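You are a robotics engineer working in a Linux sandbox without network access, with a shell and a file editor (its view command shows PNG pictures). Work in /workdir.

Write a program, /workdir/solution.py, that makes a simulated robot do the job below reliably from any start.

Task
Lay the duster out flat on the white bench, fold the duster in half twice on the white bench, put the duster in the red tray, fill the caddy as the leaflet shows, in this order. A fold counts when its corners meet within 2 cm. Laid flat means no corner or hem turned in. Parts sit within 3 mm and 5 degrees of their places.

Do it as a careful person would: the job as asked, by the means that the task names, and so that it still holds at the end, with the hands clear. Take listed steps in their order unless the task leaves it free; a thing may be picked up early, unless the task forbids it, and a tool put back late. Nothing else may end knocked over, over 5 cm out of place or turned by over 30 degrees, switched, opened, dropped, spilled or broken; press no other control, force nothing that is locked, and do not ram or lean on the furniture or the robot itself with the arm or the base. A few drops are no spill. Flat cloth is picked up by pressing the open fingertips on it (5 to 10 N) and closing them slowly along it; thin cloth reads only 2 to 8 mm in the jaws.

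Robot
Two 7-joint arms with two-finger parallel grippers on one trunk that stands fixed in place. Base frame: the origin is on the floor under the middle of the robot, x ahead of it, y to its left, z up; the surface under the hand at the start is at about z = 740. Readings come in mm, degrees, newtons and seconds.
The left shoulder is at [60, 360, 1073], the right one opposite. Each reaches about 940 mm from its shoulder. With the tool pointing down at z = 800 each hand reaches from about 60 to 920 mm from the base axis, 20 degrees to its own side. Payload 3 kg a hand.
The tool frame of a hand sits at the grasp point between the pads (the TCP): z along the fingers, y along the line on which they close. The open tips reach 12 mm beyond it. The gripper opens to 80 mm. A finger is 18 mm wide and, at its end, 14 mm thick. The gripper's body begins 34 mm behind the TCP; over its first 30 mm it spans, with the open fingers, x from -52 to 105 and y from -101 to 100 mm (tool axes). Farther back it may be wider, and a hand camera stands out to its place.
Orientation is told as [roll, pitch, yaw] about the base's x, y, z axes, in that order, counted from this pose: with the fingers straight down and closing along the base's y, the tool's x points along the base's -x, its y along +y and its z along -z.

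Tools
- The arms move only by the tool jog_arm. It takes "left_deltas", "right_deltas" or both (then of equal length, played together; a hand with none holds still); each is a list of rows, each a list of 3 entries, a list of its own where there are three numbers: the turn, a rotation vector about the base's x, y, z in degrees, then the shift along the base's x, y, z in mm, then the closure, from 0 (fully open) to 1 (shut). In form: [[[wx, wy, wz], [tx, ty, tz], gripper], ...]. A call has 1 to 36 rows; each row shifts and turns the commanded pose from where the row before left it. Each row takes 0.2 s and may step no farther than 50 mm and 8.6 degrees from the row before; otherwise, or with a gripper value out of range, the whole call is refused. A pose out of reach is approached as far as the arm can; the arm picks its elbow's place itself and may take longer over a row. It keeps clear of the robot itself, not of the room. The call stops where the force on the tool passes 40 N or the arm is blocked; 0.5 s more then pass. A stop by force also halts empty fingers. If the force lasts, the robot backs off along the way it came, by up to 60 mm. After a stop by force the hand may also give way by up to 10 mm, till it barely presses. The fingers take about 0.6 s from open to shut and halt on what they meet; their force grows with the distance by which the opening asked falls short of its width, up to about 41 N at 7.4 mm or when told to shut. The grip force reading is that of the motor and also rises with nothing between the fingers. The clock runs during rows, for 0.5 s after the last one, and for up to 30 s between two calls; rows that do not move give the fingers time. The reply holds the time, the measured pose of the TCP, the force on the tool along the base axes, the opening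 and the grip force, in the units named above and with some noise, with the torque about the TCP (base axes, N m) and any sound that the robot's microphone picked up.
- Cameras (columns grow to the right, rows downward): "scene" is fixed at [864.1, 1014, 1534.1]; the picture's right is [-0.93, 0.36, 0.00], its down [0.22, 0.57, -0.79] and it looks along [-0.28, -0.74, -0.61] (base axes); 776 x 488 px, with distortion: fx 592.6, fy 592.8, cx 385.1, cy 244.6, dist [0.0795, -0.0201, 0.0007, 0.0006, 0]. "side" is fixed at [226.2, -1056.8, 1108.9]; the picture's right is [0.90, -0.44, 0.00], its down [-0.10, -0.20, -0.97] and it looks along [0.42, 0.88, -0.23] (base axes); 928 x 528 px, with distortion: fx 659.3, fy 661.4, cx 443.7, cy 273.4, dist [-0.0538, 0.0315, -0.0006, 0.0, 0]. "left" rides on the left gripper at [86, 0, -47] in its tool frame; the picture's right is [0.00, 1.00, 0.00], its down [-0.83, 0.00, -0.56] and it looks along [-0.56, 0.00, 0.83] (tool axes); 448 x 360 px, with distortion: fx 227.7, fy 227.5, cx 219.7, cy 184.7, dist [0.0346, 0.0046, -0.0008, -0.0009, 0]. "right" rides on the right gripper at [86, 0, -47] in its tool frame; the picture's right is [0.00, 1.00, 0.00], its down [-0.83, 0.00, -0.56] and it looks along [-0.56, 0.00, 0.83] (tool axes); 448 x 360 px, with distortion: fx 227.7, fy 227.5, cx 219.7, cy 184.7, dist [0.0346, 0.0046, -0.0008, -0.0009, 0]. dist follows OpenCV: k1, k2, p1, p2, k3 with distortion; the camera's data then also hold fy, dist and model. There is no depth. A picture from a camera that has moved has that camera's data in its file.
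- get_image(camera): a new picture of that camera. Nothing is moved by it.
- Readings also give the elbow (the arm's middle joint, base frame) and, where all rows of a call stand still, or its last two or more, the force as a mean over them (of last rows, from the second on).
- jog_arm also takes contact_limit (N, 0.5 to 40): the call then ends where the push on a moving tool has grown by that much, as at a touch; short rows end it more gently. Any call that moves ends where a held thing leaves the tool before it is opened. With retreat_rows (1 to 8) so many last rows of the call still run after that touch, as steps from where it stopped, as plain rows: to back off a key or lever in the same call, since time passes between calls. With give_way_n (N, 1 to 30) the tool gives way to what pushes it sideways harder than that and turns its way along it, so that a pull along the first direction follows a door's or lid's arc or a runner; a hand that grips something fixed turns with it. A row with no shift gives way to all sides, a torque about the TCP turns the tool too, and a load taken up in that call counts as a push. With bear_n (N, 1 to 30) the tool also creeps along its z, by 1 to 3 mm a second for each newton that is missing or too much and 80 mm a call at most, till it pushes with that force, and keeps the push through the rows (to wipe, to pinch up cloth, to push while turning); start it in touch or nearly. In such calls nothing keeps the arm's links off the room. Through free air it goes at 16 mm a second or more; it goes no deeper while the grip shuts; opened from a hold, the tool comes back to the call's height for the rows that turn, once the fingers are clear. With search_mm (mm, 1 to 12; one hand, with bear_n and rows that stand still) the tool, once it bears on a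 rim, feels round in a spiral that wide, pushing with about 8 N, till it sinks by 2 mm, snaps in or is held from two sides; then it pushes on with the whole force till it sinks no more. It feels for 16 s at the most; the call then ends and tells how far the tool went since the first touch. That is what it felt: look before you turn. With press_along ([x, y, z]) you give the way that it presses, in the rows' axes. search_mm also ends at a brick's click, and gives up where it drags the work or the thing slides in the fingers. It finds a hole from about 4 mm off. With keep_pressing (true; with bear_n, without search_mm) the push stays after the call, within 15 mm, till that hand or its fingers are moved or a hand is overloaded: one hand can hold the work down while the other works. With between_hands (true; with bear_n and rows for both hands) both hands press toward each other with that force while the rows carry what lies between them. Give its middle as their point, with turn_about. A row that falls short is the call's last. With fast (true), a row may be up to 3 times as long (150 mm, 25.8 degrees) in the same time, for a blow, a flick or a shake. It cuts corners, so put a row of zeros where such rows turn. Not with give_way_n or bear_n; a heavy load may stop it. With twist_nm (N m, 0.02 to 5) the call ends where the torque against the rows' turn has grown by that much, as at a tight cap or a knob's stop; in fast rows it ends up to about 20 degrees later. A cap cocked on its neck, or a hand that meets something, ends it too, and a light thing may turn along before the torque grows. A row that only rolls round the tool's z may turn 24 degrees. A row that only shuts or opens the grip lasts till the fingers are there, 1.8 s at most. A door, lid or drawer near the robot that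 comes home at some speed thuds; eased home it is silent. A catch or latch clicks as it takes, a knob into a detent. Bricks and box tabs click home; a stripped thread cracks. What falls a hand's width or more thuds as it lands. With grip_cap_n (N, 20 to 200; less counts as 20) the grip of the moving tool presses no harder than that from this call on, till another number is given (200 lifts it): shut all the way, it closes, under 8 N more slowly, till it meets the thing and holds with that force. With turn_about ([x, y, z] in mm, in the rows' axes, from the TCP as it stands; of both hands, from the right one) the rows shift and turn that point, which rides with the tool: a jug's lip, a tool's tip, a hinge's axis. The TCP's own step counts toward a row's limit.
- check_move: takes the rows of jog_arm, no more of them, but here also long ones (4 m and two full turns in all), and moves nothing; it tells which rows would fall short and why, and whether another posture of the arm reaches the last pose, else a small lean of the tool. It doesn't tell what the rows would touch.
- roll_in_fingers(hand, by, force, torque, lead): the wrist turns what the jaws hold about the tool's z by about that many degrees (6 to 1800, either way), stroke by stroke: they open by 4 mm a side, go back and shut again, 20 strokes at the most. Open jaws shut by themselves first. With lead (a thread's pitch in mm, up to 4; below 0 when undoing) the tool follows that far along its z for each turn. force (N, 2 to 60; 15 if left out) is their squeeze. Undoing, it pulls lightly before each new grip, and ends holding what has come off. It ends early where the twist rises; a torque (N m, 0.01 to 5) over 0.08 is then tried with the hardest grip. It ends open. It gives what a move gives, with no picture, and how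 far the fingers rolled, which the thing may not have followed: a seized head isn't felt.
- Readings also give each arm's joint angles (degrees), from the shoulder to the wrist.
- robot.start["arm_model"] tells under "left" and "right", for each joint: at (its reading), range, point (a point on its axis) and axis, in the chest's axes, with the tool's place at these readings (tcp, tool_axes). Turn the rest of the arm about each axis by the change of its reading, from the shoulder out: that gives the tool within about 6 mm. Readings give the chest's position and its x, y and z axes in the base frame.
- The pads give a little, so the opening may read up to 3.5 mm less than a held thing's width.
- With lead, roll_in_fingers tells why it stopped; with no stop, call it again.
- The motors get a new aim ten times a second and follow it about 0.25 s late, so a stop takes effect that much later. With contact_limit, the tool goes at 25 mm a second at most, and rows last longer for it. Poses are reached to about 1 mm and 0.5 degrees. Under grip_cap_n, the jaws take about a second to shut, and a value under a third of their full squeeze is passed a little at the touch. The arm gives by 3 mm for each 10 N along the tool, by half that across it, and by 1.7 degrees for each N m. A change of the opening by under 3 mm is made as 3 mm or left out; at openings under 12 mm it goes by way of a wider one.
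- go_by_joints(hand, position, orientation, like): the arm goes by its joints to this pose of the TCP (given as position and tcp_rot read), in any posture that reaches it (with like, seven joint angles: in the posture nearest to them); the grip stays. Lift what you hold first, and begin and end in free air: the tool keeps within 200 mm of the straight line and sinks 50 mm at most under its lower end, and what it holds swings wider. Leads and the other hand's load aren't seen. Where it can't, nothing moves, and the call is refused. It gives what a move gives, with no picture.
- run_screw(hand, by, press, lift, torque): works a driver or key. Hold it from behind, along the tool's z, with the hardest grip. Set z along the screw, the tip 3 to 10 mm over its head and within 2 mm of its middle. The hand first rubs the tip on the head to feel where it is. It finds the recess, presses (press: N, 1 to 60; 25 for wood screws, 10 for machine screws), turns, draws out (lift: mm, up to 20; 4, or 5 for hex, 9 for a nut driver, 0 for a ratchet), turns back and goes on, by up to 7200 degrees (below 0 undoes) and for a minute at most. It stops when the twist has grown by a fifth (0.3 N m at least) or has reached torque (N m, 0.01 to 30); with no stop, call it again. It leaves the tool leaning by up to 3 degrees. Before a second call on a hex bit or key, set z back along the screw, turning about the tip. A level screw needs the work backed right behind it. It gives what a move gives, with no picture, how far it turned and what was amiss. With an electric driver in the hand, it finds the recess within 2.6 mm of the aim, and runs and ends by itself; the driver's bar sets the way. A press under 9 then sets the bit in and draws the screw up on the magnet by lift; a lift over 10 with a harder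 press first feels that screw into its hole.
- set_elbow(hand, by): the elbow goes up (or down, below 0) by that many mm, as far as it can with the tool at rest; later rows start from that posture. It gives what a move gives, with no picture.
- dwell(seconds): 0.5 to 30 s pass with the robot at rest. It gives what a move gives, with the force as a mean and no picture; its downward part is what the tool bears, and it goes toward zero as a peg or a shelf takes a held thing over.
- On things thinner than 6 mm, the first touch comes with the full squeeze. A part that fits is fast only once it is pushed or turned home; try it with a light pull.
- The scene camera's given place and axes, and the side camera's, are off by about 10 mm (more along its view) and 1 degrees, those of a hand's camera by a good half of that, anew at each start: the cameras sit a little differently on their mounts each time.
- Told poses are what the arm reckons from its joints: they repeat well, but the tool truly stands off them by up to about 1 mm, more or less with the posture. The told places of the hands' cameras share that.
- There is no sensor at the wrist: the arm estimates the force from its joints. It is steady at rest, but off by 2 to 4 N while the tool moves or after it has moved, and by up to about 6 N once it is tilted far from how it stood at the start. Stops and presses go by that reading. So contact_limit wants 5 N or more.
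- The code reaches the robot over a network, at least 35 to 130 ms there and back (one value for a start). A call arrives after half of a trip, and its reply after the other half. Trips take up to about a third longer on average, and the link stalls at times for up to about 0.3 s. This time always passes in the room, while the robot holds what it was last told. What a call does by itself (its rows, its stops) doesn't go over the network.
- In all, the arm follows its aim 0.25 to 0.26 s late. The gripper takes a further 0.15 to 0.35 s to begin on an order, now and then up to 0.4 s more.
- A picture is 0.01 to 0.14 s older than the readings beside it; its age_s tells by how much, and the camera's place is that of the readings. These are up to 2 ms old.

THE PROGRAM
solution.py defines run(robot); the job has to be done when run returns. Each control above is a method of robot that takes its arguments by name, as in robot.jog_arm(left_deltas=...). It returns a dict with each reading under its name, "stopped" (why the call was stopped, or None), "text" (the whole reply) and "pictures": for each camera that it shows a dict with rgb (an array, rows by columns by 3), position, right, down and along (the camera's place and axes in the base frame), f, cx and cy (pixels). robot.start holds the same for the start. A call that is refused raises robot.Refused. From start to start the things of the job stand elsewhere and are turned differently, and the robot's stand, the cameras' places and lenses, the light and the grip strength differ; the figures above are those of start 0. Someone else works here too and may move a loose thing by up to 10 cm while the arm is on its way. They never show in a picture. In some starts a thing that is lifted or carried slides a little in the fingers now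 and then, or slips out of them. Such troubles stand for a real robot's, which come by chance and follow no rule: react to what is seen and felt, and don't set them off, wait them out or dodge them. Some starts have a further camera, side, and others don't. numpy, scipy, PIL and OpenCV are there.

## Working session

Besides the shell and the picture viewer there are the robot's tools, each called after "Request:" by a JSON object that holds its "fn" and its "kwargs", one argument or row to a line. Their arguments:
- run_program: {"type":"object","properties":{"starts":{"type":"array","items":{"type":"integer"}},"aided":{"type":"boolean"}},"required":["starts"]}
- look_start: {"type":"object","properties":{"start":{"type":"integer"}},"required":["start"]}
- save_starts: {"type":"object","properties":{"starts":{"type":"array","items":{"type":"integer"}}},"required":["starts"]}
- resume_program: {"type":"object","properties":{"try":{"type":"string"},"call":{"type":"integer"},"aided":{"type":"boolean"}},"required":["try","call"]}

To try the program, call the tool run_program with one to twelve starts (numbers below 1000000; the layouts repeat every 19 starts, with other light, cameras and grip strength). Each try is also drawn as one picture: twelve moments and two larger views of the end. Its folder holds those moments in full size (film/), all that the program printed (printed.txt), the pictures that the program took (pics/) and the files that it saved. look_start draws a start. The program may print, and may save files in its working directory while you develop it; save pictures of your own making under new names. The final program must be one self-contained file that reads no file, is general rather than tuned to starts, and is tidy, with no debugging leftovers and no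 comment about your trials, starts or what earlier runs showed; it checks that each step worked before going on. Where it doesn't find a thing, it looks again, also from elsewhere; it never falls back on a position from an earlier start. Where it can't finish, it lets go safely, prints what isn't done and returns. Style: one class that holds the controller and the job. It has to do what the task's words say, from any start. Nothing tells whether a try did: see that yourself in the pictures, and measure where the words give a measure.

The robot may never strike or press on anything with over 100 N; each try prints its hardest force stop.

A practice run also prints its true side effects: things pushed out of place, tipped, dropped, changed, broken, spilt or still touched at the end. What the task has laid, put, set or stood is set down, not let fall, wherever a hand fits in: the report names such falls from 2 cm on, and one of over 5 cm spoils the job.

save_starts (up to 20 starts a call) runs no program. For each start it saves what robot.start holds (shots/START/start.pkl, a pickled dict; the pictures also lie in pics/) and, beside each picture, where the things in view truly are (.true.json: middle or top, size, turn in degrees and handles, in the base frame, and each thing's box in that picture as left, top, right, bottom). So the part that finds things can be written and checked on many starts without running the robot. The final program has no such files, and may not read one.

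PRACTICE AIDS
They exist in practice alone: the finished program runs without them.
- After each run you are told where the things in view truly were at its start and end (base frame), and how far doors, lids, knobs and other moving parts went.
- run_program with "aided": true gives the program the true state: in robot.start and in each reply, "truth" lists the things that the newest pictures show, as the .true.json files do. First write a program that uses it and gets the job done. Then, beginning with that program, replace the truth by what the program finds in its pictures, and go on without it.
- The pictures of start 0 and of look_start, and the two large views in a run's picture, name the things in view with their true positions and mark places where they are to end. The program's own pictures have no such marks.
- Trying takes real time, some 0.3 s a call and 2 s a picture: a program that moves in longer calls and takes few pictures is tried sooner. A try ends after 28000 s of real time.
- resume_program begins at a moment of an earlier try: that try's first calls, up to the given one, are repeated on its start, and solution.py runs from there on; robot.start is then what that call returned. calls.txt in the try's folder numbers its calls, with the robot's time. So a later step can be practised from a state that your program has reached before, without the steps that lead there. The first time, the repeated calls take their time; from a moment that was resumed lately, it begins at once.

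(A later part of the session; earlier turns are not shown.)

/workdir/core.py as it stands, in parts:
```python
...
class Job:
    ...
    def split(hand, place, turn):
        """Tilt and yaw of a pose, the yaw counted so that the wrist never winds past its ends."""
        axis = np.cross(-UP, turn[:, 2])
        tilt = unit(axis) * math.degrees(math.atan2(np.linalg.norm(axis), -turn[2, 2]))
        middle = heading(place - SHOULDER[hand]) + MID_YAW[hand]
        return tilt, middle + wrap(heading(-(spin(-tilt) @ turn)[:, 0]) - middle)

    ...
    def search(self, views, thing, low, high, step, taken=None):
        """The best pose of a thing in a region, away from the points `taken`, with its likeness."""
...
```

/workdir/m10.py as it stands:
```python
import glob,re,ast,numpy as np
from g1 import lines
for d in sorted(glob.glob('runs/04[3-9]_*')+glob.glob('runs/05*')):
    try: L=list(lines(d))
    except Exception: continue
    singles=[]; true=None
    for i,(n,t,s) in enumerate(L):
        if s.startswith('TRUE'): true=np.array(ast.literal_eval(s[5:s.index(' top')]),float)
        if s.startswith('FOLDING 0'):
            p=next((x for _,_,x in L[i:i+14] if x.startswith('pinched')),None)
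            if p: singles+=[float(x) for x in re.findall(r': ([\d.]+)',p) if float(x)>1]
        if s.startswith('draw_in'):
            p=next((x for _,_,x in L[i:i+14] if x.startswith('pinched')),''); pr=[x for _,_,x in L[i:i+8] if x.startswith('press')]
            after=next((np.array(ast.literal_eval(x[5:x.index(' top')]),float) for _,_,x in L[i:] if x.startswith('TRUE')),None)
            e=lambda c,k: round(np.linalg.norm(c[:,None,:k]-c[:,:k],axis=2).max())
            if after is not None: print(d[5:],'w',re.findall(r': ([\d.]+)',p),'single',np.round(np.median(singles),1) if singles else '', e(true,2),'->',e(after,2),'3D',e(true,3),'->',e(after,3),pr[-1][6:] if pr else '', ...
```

```bash
cd /workdir && cat src/c_see.py src/d_survey.py
```

```text
    # ---------------------------------------------------------------- cameras

    def picture(self, camera):
        shot = self.robot.get_image(camera=camera)['pictures'][camera]
        view = {'camera': camera, 'rgb': np.asarray(shot['rgb']), 'place': np.array(shot['position'], float),
                'axes': np.column_stack([shot['right'], shot['down'], shot['along']]),
                'focal': np.array([shot['f'], shot.get('fy', shot['f'])]), 'centre': np.array([shot['cx'], shot['cy']]),
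                'dist': np.array(shot.get('dist', np.zeros(5)), float)}
        return self.toned(view)

    def toned(self, view):
        """Adds each pixel's tone against the bench, whose shading is fitted as a smooth field."""
        soft = cv2.GaussianBlur(view['rgb'].astype(np.float32), (0, 0), 0.7) + 4
        rows, columns = np.indices(soft.shape[:2])
        x, y = columns / soft.shape[1] - 0.5, rows / soft.shape[0] - 0.5
        terms = np.stack([np.ones_like(x), x, y, x * x, x * y, y * y], -1)
        u, v = columns[:CLEAR_ROWS:6, ::6].ravel(), rows[:CLEAR_ROWS:6, ::6].ravel()
        ground, light, basis = self.on_level(view, np.column_stack([u, v]), BENCH), np.log(soft[v, u]), terms[v, u]
        grey = np.ptp(light, axis=1) < 0.3
        likely = grey & (ground[:, 0] > 250) & (ground[:, 0] < 950) & (np.abs(ground[:, 1]) < 620)
        likely = likely if likely.sum() > 50 else np.ones_like(grey)
        keep = likely & (light.mean(1) > np.percentile(light[likely].mean(1), 75) - 0.25)
        for _ in range(3):
            field = np.linalg.solve(basis[keep].T @ basis[keep] + np.diag([1e-6] + [0.3] * 5), basis[keep].T @ light[keep])
            keep = likely & (np.abs(light - basis @ field).max(1) < 0.15)
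        red, green, blue = np.moveaxis(soft / np.exp(terms @ field), -1, 0)
        total = red + green + blue
        tones = np.stack([np.log(total / 3), (red - green) / total, ((red + green) / 2 - blue) / total], -1)
        return dict(view, soft=soft, tones=tones.astype(np.float32))

    def lens(self, view, mount=None):
        """The camera's place and axes, corrected by what is known of its mount."""
        mount = self.mount[view['camera']] if mount is None else mount
        return view['place'] + view['axes'] @ mount[:3], view['axes'] @ spin(mount[3:])

    def project(self, view, points, mount=None):
        place, axes = self.lens(view, mount)
        local = (np.asarray(points, float) - place) @ axes
        depth = np.maximum(local[..., 2], 1e-3)
        x, y = np.clip(local[..., 0] / depth, -3, 3), np.clip(local[..., 1] / depth, -3, 3)
        k1, k2, p1, p2, k3 = view['dist']
        r2 = np.minimum(x * x + y * y, 2.5)
        radial = 1 + r2 * (k1 + r2 * (k2 + r2 * k3))
        return np.stack([x * radial + 2 * p1 * x * y + p2 * (r2 + 2 * x * x),
                         y * radial + p1 * (r2 + 2 * y * y) + 2 * p2 * x * y], -1) * view['focal'] + view['centre']

    def on_level(self, view, pixels, z):
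        """Where the lines of sight through these pixels meet the level z."""
        (fx, fy), (cx, cy) = view['focal'], view['centre']
        flat = cv2.undistortPoints(np.asarray(pixels, float).reshape(-1, 1, 2), np.array([[fx, 0, cx], [0, fy, cy], [0, 0, 1]]), view['dist'])
        place, axes = self.lens(view)
        lines = np.column_stack([flat[:, 0], np.ones(len(flat))]) @ axes.T
        return place + lines * ((z - place[2]) / np.minimum(lines[:, 2], -1e-3))[:, None]

    def tones_at(self, view, points):
        """The tones seen at these points, and which of them lie in the picture clear of the fingers."""
        u, v = np.moveaxis(np.rint(self.project(view, points)).astype(int), -1, 0)
        seen = (u >= 0) & (u < view['rgb'].shape[1]) & (v >= 0) & (v < CLEAR_ROWS)
        return view['tones'][v * seen, u * seen], seen

    @staticmethod
    def aim(target, out, distance, slant=0.0):
        """The hand pose whose camera sees `target` clear of the fingers, from `slant` degrees toward `out`."""
        turn = facing(out, slant - 24)
        toward = spin(slant * np.cross(UP, unit(at(out, 0)))) @ UP
        return target + toward * distance - turn @ CAMERA, turn

    # ---------------------------------------------------------------- finding things

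    @staticmethod
    def yellow(view, least=0.17):
        """For each pixel, the share of it that is duster."""
        red, green, blue = np.moveaxis(cv2.GaussianBlur(view['rgb'].astype(np.float32), (0, 0), 0.8), -1, 0)
        chroma = np.minimum(red, green) - blue
        sure = (chroma > least * (red + green + blue + 35)) & (green > 0.68 * red) & (green < 1.15 * red)
        sure = cv2.erode(sure.astype(np.uint8), np.ones((3, 3), np.uint8)).astype(np.float32)
        weight = cv2.blur(sure, (9, 9))
        level = cv2.blur(chroma * sure, (9, 9)) / np.maximum(weight, 1e-4)
        return np.where(weight > 0.02, np.maximum(np.clip(chroma / np.maximum(level, 1), 0, 1), sure), 0).astype(np.float32)

    @staticmethod
    def red(view):
        return view['tones'][..., 1] * 2.5

    def patch(self, view, colour, height):
        """The outline of the largest patch of a colour on the bench, counter-clockwise with a point every 2 mm."""
        fine = cv2.resize(colour(view), None, fx=3, fy=3, interpolation=cv2.INTER_CUBIC)
        best, most, (low, high) = None, 7000.0, self.bench_area(0)
        for contour in cv2.findContours((fine > 0.5).astype(np.uint8), cv2.RETR_EXTERNAL, cv2.CHAIN_APPROX_NONE)[0]:
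            if len(contour) > 200:
                points = self.on_level(view, (contour[:, 0] - 1.0) / 3, BENCH + height)[:, :2]
                size = cv2.contourArea(points.astype(np.float32))
                if size > most and np.all((low < points.mean(0)) & (points.mean(0) < high)):
                    best, most = points, size
        return None if best is None else evenly(np.mean([np.roll(best, k, 0) for k in range(-3, 4)], 0), 2.0)

    def likeness(self, views, marks, poses):
        """How well the marks match the pictures at each of these poses, from 0 to 1."""
        cos, sin = np.cos(np.radians(poses[:, 2:])), np.sin(np.radians(poses[:, 2:]))
        points, normals = (np.stack([cos * m[:, 0] - sin * m[:, 1], sin * m[:, 0] + cos * m[:, 1], 0 * cos + m[:, 2]], -1) for m in (marks, marks[:, 3:]))
        points += np.column_stack([poses[:, :2], np.full(len(poses), BENCH)])[:, None]
        colour = np.hypot(marks[:, 7], marks[:, 8])
        spread = np.column_stack([0.07 + 0.28 * np.abs(marks[:, 6]) + colour, 0.016 + 0.27 * np.abs(marks[:, 7:9])])
        weight = np.maximum(marks[:, 9], 0) * (1 + 30 * colour)
        total, cover = 0.0, 0.15 * len(views)
        for view in views:
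            tones, seen = self.tones_at(view, points)
            match = np.exp(-0.5 * (((tones - marks[:, 6:9]) / spread) ** 2).sum(-1)) * seen
            front = (normals * unit(self.lens(view)[0] - points)).sum(-1)
            own = weight * np.maximum(front - 0.15, 0)
            ring = (marks[:, 9] < 0) & (front < 0.15)
            share = (own * seen).sum(1) / (own.sum(1) + 1e-9)
            total = total + (own * match).sum(1) / (own.sum(1) + 1e-9) - 0.8 * share * (ring * match).sum(1) / (ring.sum(1) + 1e-9)
            cover = cover + share
        return total / cover

    def search(self, views, thing, low, high, step, taken=None):
        """The best pose of a thing in a region, away from the points `taken`, with its likeness."""
        cells = np.stack(np.meshgrid(np.arange(low[0], high[0], step), np.arange(low[1], high[1], step), [thing['yaws'][len(thing['yaws']) // 2]]), -1).reshape(-1, 3)
        if taken is not None:
            cells = cells[cKDTree(taken[:, :2]).query(cells[:, :2], distance_upper_bound=20)[0] > 16]
        if not len(cells):
            return np.r_[low[:2], 0], 0.0
        cells = cells[np.argsort(-self.likeness(views, thing['key'], cells))[:250 if step < 10 else 700]]
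        poses = np.array([(x, y, yaw) for x, y, _ in cells for yaw in thing['yaws']], float)
        turning = len(thing['yaws']) > 1
        moves = np.array([(x, y, yaw) for x in (-step, 0, step) for y in (-step, 0, step) for yaw in ((-12, 0, 12) if turning else (0,))])
        for scale in (0.5, 0.3, 0.15):
            poses = (poses[np.argsort(-self.likeness(views, thing['marks'], poses))[:6], None] + moves * scale).reshape(-1, 3)
        scores = self.likeness(views, thing['marks'], poses)
        return poses[np.argmax(scores)], scores.max()

    def edges(self, view, thing, pose, reach):
        """Points on the thing's rim as seen, their outward directions, and the brightness steps found next to them."""
        hull = thing['hull']
        pixels = self.project(view, posed(hull, pose))
        ring = cv2.convexHull(pixels.astype(np.float32), returnPoints=False)[:, 0]
        points, normals = [], []
        for a, b in zip(ring, np.roll(ring, -1)):
            step = pixels[b] - pixels[a]
            count = int(np.clip(np.linalg.norm(step) / 3, 1, 60))
            trim = 0.06 if count > 4 else 0.0
            points += [hull[a] + (hull[b] - hull[a]) * (trim + (1 - 2 * trim) * (k + 0.5) / count) for k in range(count)]
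            normals += [unit([step[1], -step[0]])] * count
        points, normals = np.array(points), np.array(normals)
        spots = self.project(view, posed(points, pose))
        offsets = np.arange(-reach - 1, reach + 1.1, 0.5)
        probes = (spots[:, None] + normals[:, None] * offsets[:, None]).astype(np.float32)
        colours = cv2.remap(view['soft'], probes[..., 0], probes[..., 1], cv2.INTER_LINEAR)
        slope = (colours[:, 4:] - colours[:, :-4]).sum(2)
        marks = thing['marks'][thing['marks'][:, 9] > 0]
        if marks[0, 6] > 0:
            slope *= np.where(points[:, 2] > thing['height'] - 1, -1, 1)[:, None] if thing['upright'] else 1
        peak = np.clip(np.argmax(slope * np.exp(-(offsets[2:-2] / reach) ** 2 / 2), 1), 1, slope.shape[1] - 2)
        before, top, after = (slope[np.arange(len(peak)), peak + k] for k in (-1, 0, 1))
        shift = offsets[2 + peak] + 0.25 * np.clip((after - before) / np.maximum(2 * top - before - after, 1e-3), -2, 2)
        keep = (top > 22) & (spots > 3).all(1) & (spots[:, 0] < view['rgb'].shape[1] - 4) & (spots[:, 1] < CLEAR_ROWS + 8)
        return points[keep], normals[keep], (spots + normals * shift[:, None])[keep]

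    @staticmethod
    def pads(views):
        """The middles of the two open finger pads, which are dark in all of a hand's pictures."""
        light = np.max([view['soft'][CLEAR_ROWS - 15:].sum(2) for view in views], 0)
        dark = cv2.morphologyEx((light < 0.45 * np.median(light)).astype(np.uint8), cv2.MORPH_OPEN, np.ones((5, 5), np.uint8))
        _, _, stats, middles = cv2.connectedComponentsWithStats(dark)
        largest = 1 + np.argsort(-stats[1:, cv2.CC_STAT_AREA])[:2]
        return sorted((middles[largest] + (0, CLEAR_ROWS - 15)).tolist())

    def settle(self, views, thing, pose, reaches=(5, 3, 2), hand=None):
        """Fits the thing's rim to the pictures, and a hand's camera mount with it; also tells each view's agreement."""
        values = np.r_[pose, 0.0, self.mount[hand] if hand else []]
        pads = self.pads(views) if hand else []
        for reach in reaches:
            found = [self.edges(view, thing, values[:3], reach) for view in views]

            def misfits(x):
                return [((self.project(view, posed(points, x), x[4:] if hand else None) - steps) * normals).sum(1) + x[3]
                        for view, (points, normals, steps) in zip(views, found)]

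            def misfit(x):
                own = [] if len(pads) < 2 else [self.project(views[0], views[0]['place'] + PADS @ views[0]['axes'].T, x[4:]) - pads] * 30
                return np.concatenate(misfits(x) + [np.ravel(own) / 4, (x[:3] - pose) * 0.01, x[3:4] * 2, x[4:] * np.array([0.04] * 3 + [0.5] * 3)[:len(x) - 4]])

            values = least_squares(misfit, values, loss='cauchy', f_scale=reach / 5).x
            if hand:
                self.mount[hand] = values[4:]
        return values[:3], np.array([np.mean(np.abs(m) < 0.8) if len(m) > 8 else np.nan for m in misfits(values)])

    def label_side(self, views, pose):
        """The caddy's pose, turned about as when last seen or, at first, so that its dark empty pockets lie where they should."""
        if 'caddy' in self.things:
            return pose + (0, 0, 180 * (abs(wrap(pose[2] - self.things['caddy'][1][2])) > 90))
        rims = np.array([at(POCKETS[name], RIM) + ray(a) * PARTS[name]['girth'] * 0.42
                         for name in PARTS if PARTS[name]['round'] for a in range(0, 360, 20)])

        def lightness(candidate):
            return np.mean(np.concatenate([tones[seen, 0] for tones, seen in (self.tones_at(v, posed(rims, candidate)) for v in views)]))

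        return min((pose, pose + [0, 0, 180]), key=lightness)

    def bench_edge(self, views, start, way):
        """How far the bench's top reaches from `start` along `way`."""
        runs = np.arange(0.0, 500.0, 4.0)
        points = at(start, BENCH) + runs[:, None, None] * way + np.linspace(-110, 110, 12)[:, None] * np.cross(UP, way)
        dark, count = 0, 0
        for view in views:
            tones, seen = self.tones_at(view, points)
            dark = dark + (seen & (tones[..., 0] < -0.4) & (np.abs(tones[..., 2]) < 0.06) & (tones[..., 1] < 0.06)).sum(1)
            count = count + seen.sum(1)
        ends = np.flatnonzero((dark > 0.55 * count) | (count == 0))
        return runs[ends[0] if len(ends) else -1] - 10


    # ---------------------------------------------------------------- the survey

    def look(self, **aims):
        """Takes each named hand to its (target, side, distance, slant) and returns the hands' pictures in turn."""
        self.move({h: [self.risen(h, 980), self.aim(at(spot, BENCH), ray(out), distance, slant) + (0.0,)]
                   for h, (spot, out, distance, slant) in aims.items()}, rest=1)
        return [self.picture(h) for h in aims]

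    def bench_area(self, margin):
        """The lowest and highest x and y on the bench, less a margin; generous while its edges aren't known."""
        if self.right_edge is None:
            return (300, -650), (960, 650)
        low = np.array([self.near_edge, self.right_edge])
        return low + margin, low + (BENCH_DEPTH - margin, BENCH_WIDTH - margin)

    def hunt_caddy(self, views):
        """The caddy's rough pose, from these pictures or from further ones."""
        latest = views
        for spot in ((520, 300), (620, 100), (620, 480), (450, 480), (450, 50), None):
            pose, score = self.search(latest, CADDY, *self.bench_area(60), 16)
            self.note('hunt', pose.round(), round(score, 2))
            if score > 0.38:
                return pose
            if spot is not None:
                latest = [self.look(left=(spot, out, 520, 10))[0] for out in (180, 120)]
                views += latest
        raise GiveUp('the caddy was not found')

    def part_stations(self):
        x = self.near_edge + 150
        return [((x, 140), 130, 400, 15), ((x, 440), 200, 400, 15), ((x + 70, 280), 180, 500, 0)]

    def caddy_stations(self, caddy):
        return [(caddy, 260, 340, 10), (caddy - 80 * AHEAD, 90, 390, 20), (caddy, 10, 370, 0)]

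    def fit_caddy(self, views, pose, hand=None):
        pose = self.search(views, CADDY, pose - 40, pose + 41, 10)[0]
        pose, agreement = self.settle(views, CADDY, pose, (12, 6, 3, 2), hand)
        self.things['caddy'] = CADDY, self.label_side(views, pose)
        self.note('caddy', pose.round(1), agreement.round(2), self.mount['left'].round(1))

    def survey(self):
        """Finds everything on the bench and works out how the hands' cameras truly sit."""
        self.move({h: self.risen(h, 1100) for h in HANDS})
        left, _ = self.look(left=((520, 280), 180, 500, 0), right=((540, -330), 180, 500, 0))
        tray, right = self.see_tray((540, -330), 500.0)
        left, right = [left], [right]

        def look_on(*stations):
            for pair in zip(*stations):
                for views, view in zip((left, right), self.look(**dict(zip(HANDS, pair)))):
                    views.append(view)

        self.near_edge = tray[0] - self.bench_edge(right, tray, -AHEAD)
        look_on(self.part_stations(), [(tray - 170 * ACROSS, 180, 420, 0), (tray + 210 * ACROSS, 180, 440, 0)])
        self.right_edge = tray[1] - self.bench_edge(right, tray, -ACROSS)
        caddy = self.hunt_caddy(left)
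        look_on(self.caddy_stations(caddy), [(tray, 180, 300, 0), (tray + 40 * ACROSS, 330, 400, 5), (tray, 270, 330, 10)])
        self.fit_caddy(left, caddy, 'left')
        tray, agreement = self.settle(right, TRAY, tray, (12, 6, 3, 2), 'right')
        self.things['tray'] = TRAY, tray
        self.near_edge = tray[0] - self.bench_edge(right, tray, -AHEAD)
        self.right_edge = tray[1] - self.bench_edge(right, tray, -ACROSS)
        self.note('tray', tray.round(1), agreement.round(2), self.mount['right'].round(1), 'edges', round(self.near_edge), round(self.right_edge))
        pose, score = self.search(left, LEAFLET, (self.near_edge + 300, -150), (self.near_edge + BENCH_DEPTH, 600), 8)
        if score > 0.3:
            self.things['leaflet'] = LEAFLET, pose
        heap = self.patch(right[2], self.yellow, 2.0)
        heap = self.see_duster(np.array([self.near_edge + 250, 0, 0])) if heap is None else heap
        self.find_parts(left, list(PARTS), heap)
        return heap

    def blanked(self, view, heap):
        """The picture with the heaped duster painted over, since its colour is near the brush's."""
        bulk = np.vstack([heap[::8] + BENCH * UP, heap[::8] * 0.8 + heap.mean(0) * 0.2 + (BENCH + 55) * UP])
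        cover = cv2.convexHull(self.project(view, bulk).astype(np.int32))
        return dict(view, tones=cv2.fillConvexPoly(view['tones'].copy(), cover, (0, 0, 0)))

    def find_parts(self, views, names, heap=None):
        """Finds these parts, the clearest first; one that is faint or may have fallen is looked at from close by."""
        for name in names:
            self.things.pop(name, None)

        def best(name, pictures):
            if name == 'brush' and heap is not None:
                pictures = [self.blanked(view, heap) for view in pictures]
            low, high = self.bench_area(8)
            return max(((thing,) + self.search(pictures, thing, low + (0, 300), high - (150, 0), 6, self.skins())
                        for thing in [UPRIGHT[name]] + LYING[name] * (self.misses[name] > 0)), key=lambda find: find[2])

        found = {name: best(name, views) for name in names}
        for name in sorted(names, key=lambda n: -found[n][2]):
            thing, pose, score = found[name]
            if np.linalg.norm(self.skins()[:, :2] - pose[:2], axis=1).min() < 14:
                thing, pose, score = best(name, views)
            seen = views
            for spot in [pose] + [(self.near_edge + x, y) for x, y in ((150, 140), (150, 440), (200, -100))]:
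                if score > 0.3 and (seen is not views or not self.misses[name]):
                    break
                seen = [self.look(left=(spot, out, 330, 22))[0] for out in (150, 260)]
                thing, pose, score = best(name, seen)
            self.note('part', name, thing['upright'], pose.round(), round(found[name][2], 2), round(score, 2), self.probe(name, pose))
            if score > 0.25:
                self.things[name] = thing, self.settle(seen, thing, pose)[0]

    # ---------------------------------------------------------------- the tray

    def see_tray(self, near=None, distance=400.0):
        """Looks down on the tray, from elsewhere too if it isn't at `near`; returns its pose and the picture."""
        near = self.things['tray'][1] if near is None else near
        others = [(560, -330), (820, -450), (560, -50), (450, -480)]
        for tries in range(8):
            view = self.look(right=(near, 180, distance, np.clip((near[0] - 620) / 9, 0, 36)))[0]
            outline = self.patch(view, self.red, TRAY['height'])
            if outline is None:
                near, distance = others[tries % len(others)], 500.0
                continue
            near, sides, yaw = cv2.minAreaRect(outline[:, :2].astype(np.float32))
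            self.note('see_tray', np.round(near), np.round(sides), round(yaw))
            if np.abs(np.subtract(sides, TRAY['girth'])).max() < 28:
                pose = self.settle([view], TRAY, np.r_[near, wrap(yaw, 90)], (8, 4, 2))[0]
                self.things['tray'] = TRAY, pose
                self.note('tray', pose.round(1), self.probe('tray', pose))
                return pose, view
            distance = 500.0
        raise GiveUp('the red tray was not found')

    def slide_tray(self, goal):
        """Takes the tray by its rim, away from the duster, and slides it to `goal`, in stages if no one hold reaches."""
        for _ in range(6):
            tray, view = self.see_tray()
            if gap(tray, goal) < 16:
                return
            holds, duster = [], self.patch(view, self.yellow, 14.0)
            for side in range(0, 360, 90):
                outward = ray(tray[2] + side)
                place = at(tray, BENCH + 23) + outward * 121
                turn = facing(self.out_for('right', place, outward))
                for share in np.arange(1, 0.2, -0.1):
                    travel = at(goal[:2] - tray[:2], 0) * share
                    if all(300 < gap(p, SHOULDER['right']) < 778 for p in (place, place + travel)):
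                        crowded = 0 if duster is None else max(0.0, self.depth_in(duster, place) + 30) / 12
                        holds.append((share + 0.2 * abs(unit(travel) @ outward) - crowded, place, turn, travel))
                        break
            for _, place, turn, travel in sorted(holds, key=lambda hold: -hold[0]):
                down = [(at(place, 900), turn, 0.72), (at(place, BENCH + 46),)]
                along = [(place + travel + UP,)]
                if not self.reachable({'right': down + along}):
                    continue
                if self.move({'right': down}) and self.move({'right': (place,)}, 6, contact_limit=8):
                    self.jaws({'right': 0})
                    if 1.5 < self.width('right') < 9:
                        self.tray_home = tray if self.tray_home is None else self.tray_home
                        self.move({'right': along}, 30)
                        self.things['tray'] = TRAY, tray + at(self.place('right') - place, 0)
                    self.jaws({'right': 20})
                self.shift({'right': 60 * UP})
                break
        raise GiveUp('the tray could not be slid to its place')
```

```bash
cd /workdir && cat > n1.py <<'E'
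import re,glob,ast,sys,numpy as np
for f in sorted(glob.glob('runs/05[01]_start*/log.txt')):
    L=open(f).read().split('\n'); box=None; st=0
    for l in L:
        m=re.search(r'sheet (\[\[.*?\]\]) folds (\d) \[(.*?)\]',l)
        if m:
            b=np.array(ast.literal_eval(m.group(1)),float)
            if m.group(2)=='0' and st==0: box=b
            if m.group(2)=='1': half=b; sides=m.group(3)
            if m.group(2)=='0' and st: st=0; box=b
        if 'FOLDING 0' in l: st=1; corr=None
        m=re.search(r'corners (\[\[.*?\]\])',l)
        if m and st==1: corr=np.array(ast.literal_eval(m.group(1)))
        m=re.search(r'VERDICT 1 \S+ (\w+) true (\d+) fumbles \d+ (\[\[.*\]\])',l)
        if m and st==1 and corr is not None:
            st=0
            near=box[np.argsort(box[:,0])[:2]].mean(0); back=box.mean(0)-near; back/=np.linalg.norm(back)
            far=half[np.argsort(half@back)[-2:]].mean(0)
            c=np.array(ast.literal_eval(m.group(3)),float); c=c[np.argsort(c[:,1])]
            tr=[round(((p-q) if p[2]>q[2] else (q-p))[:2]@back) for p,q in (c[:2],c[2:])]
            print(f[5:17],m.group(1),m.group(2),'sides',sides,'signed %.1f %.1f'%((far-near)@back-165,(far-near-corr.mean(0))@back-165),'true short',tr)
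E
python3 n1.py; python3 m10.py | tail -30
```

```text
050_start133 True 6 sides -5. -0. -0. -0. signed 8.0 0.3 true short [-5, 0]
050_start134 True 13 sides -4. -2.  2. -2. signed 6.2 -4.3 true short [8, -1]
050_start134 True 7 sides -6. -1.  0. -1. signed -0.2 1.7 true short [1, 1]
050_start134 True 13 sides  -3.  -7. -14.  -6. signed -4.5 -5.0 true short [5, -13]
050_start134 True 11 sides -3. -1.  0. -0. signed 7.0 -3.2 true short [4, -2]
050_start135 False 34 sides  2.  5.  4. 16. signed 4.2 3.1 true short [15, 33]
050_start135 False 69 sides -4. -2.  0.  0. signed 6.7 2.7 true short [-58, 66]
050_start135 True 16 sides -2. -1. -2. -2. signed 5.6 3.6 true short [-2, -2]
050_start136 False 26 sides  1.  3. -4. -9. signed -4.9 -12.0 true short [9, 16]
050_start136 True 11 sides  2. -1.  4. -0. signed 3.0 -0.7 true short [2, 10]
050_start136 False 17 sides   1.   4.  -9. -11. signed -1.0 -6.3 true short [14, -13]
050_start136 True 13 sides -0. -2.  1. -1. signed 7.5 -5.1 true short [-2, 1]
050_start136 True 7 sides -8.  1.  5. -5. signed 5.5 0.3 true short [-4, -3]
050_start138 True 15 sides -7.  4.  3.  5. signed 5.5 -0.7 true short [-10, 15]
050_start141 True 5 sides -5.  1. -1. -1. signed 8.5 0.2 true short [-2, -3]
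050_start142 True 14 sides  5. -1.  1. -2. signed -1.4 -3.3 true short [-11, 9]
050_start142 True 9 sides  3. -2.  0. -2. signed 9.1 -4.2 true short [-7, 8]
050_start142 True 5 sides -8. -1. -0. -3. signed -0.5 -0.0 true short [1, 1]
050_start143 False 9 sides -2. -1.  0. -2. signed 1.4 -2.4 true short [3, -8]
050_start143 True 16 sides -3.  3.  1.  1. signed 10.0 3.5 true short [15, -4]
050_start143 True 12 sides -2.  0. -5. -2. signed 5.0 1.5 true short [10, -2]
050_start145 True 14 sides -2. -1.  3. -1. signed 10.0 -1.3 true short [12, 0]
050_start145 True 10 sides -1. -1. -1. -1. signed 18.4 -1.3 true short [7, 5]
050_start145 True 8 sides -7. -3.  2. -1. signed 8.7 0.2 true short [-7, -4]
050_start145 True 7 sides -5. -3.  0. -1. signed 11.9 1.6 true short [-5, 6]
050_start147 True 9 sides -2. -1.  5.  0. signed 10.0 -3.3 true short [5, 6]
050_start147 True 10 sides  2. -0. -1. -1. signed 5.5 0.6 true short [0, 3]
050_start147 True 11 sides  0. -1.  5.  0. signed 1.0 -8.9 true short [6, 8]
050_start150 True 7 sides -3. -1.  3.  0. signed 4.0 -1.2 true short [4, -5]
050_start150 False 48 sides -6. 15.  8. -3. signed -2.4 -2.4 true short [33, -21]
050_start150 True 16 sides -2. -3.  0.  1. signed 7.0 1.7 true short [0, -4]
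050_start151 False 15 sides -1.  0. -2. -1. signed 4.1 -0.6 true short [14, 2]
050_start151 True 16 sides -6.  6. -2.  3. signed 13.0 2.5 true short [16, 13]
050_start151 True 5 sides -4. -1. -1. -1. signed 1.2 -2.3 true short [4, 0]
051_start152 True 11 sides -6.  1. -0. -1. signed 8.5 1.8 true short [6, 2]
051_start152 True 15 sides -0.  1.  0. -2. signed 5.0 -1.4 true short [-14, 9]
051_start153 True 11 sides -3. -1.  5. -1. signed 1.2 -1.8 true short [7, 7]
051_start153 True 9 sides  3.  0. -1. -2. signed 5.7 3.0 true short [3, -1]
051_start155 True 8 sides -2.  0.  1. -2. signed 6.0 -2.5 true short [6, -2]
051_start157 False 27 sides -4. -1.  0. -0. signed 6.2 -4.5 true short [21, 6]
051_start158 False 35 sides -4.  2.  5. -4. signed 1.8 0.0 true short [-15, -17]
051_start158 True 11 sides -2. -2.  2.  2. signed 1.6 -0.1 true short [4, 11]
051_start160 False 61 sides  1. -3.  4. -1. signed 3.4 -7.1 true short [28, 61]
051_start160 True 16 sides -5.  1.  1. -0. signed 8.9 1.1 true short [11, 10]
051_start161 True 6 sides -4.  0.  1.  0. signed -2.8 -4.3 true short [-3, -1]
051_start162 True 6 sides -6. -2. -0. -1. signed 7.1 -0.0 true short [4, 4]
051_start165 True 23 sides -1.  2.  3.  8. signed 11.5 2.8 true short [-11, 22]
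051_start165 True 23 sides -5.  6.  2.  7. signed 8.5 2.9 true short [23, 20]
051_start168 True 9 sides -6. -0.  1. -2. signed 7.5 2.8 true short [0, -1]
051_start168 True 11 sides -2. -1.  1. -0. signed 6.8 2.3 true short [0, 2]
051_start168 True 5 sides -7.  0. -2. -2. signed 9.9 1.9 true short [2, 4]
051_start169 False 35 sides -2. -4.  3. -1. signed -11.5 -17.0 true short [-10, 3]
051_start169 True 7 sides -4. -0. -1. -2. signed 4.6 -4.7 true short [-3, 1]
051_start170 True 10 sides -4. -2.  1. -1. signed 9.8 2.6 true short [10, 2]
047_start71 w ['4.9'] single  25 -> 23 3D 26 -> 28 {'right': (755.3, -0.6)} 
048_start105 w ['4.5'] single 2.4 8 -> 8 3D 15 -> 15 {'right': (755.4, -2.2)} 
048_start106 w ['4.7'] single 1.9 27 -> 24 3D 32 -> 31 {'right': (755.2, -1.0)} 
048_start110 w ['6.3'] single 1.9 12 -> 13 3D 13 -> 13 {'right': (755.1, 0.5)} 
048_start95 w ['3.6'] single 2.3 9 -> 7 3D 17 -> 16 {'right': (755.1, -1.4)} 
048_start98 w ['5.0'] single 2.2 6 -> 10 3D 11 -> 11 {'right': (755.6, -0.8)} 
049_start126 w ['4.1'] single 2.2 15 -> 20 3D 20 -> 25 {'right': (755.1, 0.7)} in tray 90
050_start133 w ['6.8'] single 2.2 9 -> 8 3D 17 -> 17 {'right': (754.9, -2.2)} in tray 113
050_start135 w ['6.0'] single 1.8 15 -> 11 3D 17 -> 14 {'right': (755.9, -2.1)} in tray 119
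050_start141 w ['3.4'] single 2.2 5 -> 5 3D 13 -> 16 {'right': (755.2, -1.3)} in tray 98
050_start143 w ['3.5'] single 2.0 15 -> 16 3D 15 -> 16 {'right': (755.4, -0.8)} in tray 101
050_start151 w ['3.1'] single 2.4 19 -> 17 3D 20 -> 21 {'right': (755.4, -2.2)} in tray 108
051_start152 w ['2.9'] single 2.3 13 -> 31 3D 19 -> 34 {'right': (755.3, -0.4)} in tray 101
051_start153 w ['4.2'] single 2.0 9 -> 9 3D 14 -> 13 {'right': (755.3, -2.3)} in tray 115
051_start155 w ['4.5'] single 1.9 7 -> 6 3D 13 -> 14 {'right': (755.6, -1.5)} in tray 116
051_start158 w ['2.9'] single 2.4 14 -> 23 3D 14 -> 24 {'right': (756.0, 0.6)} in tray 91
051_start160 w ['4.2'] single 1.9 11 -> 13 3D 16 -> 19 {'right': (755.6, -1.6)} in tray 101
051_start161 w ['5.2'] single 2.3 16 -> 18 3D 19 -> 22 {'right': (755.0, 0.6)} in tray 103
051_start162 w ['3.6'] single 2.0 12 -> 9 3D 17 -> 20 {'right': (755.4, -0.9)} in tray 86
051_start169 w ['7.6'] single 2.1 16 -> 10 3D 23 -> 23 {'right': (755.0, 0.5)} in tray 119
051_start170 w ['3.1'] single 2.4 13 -> 10 3D 16 -> 14 {'right': (755.8, -0.7)} in tray 89
```

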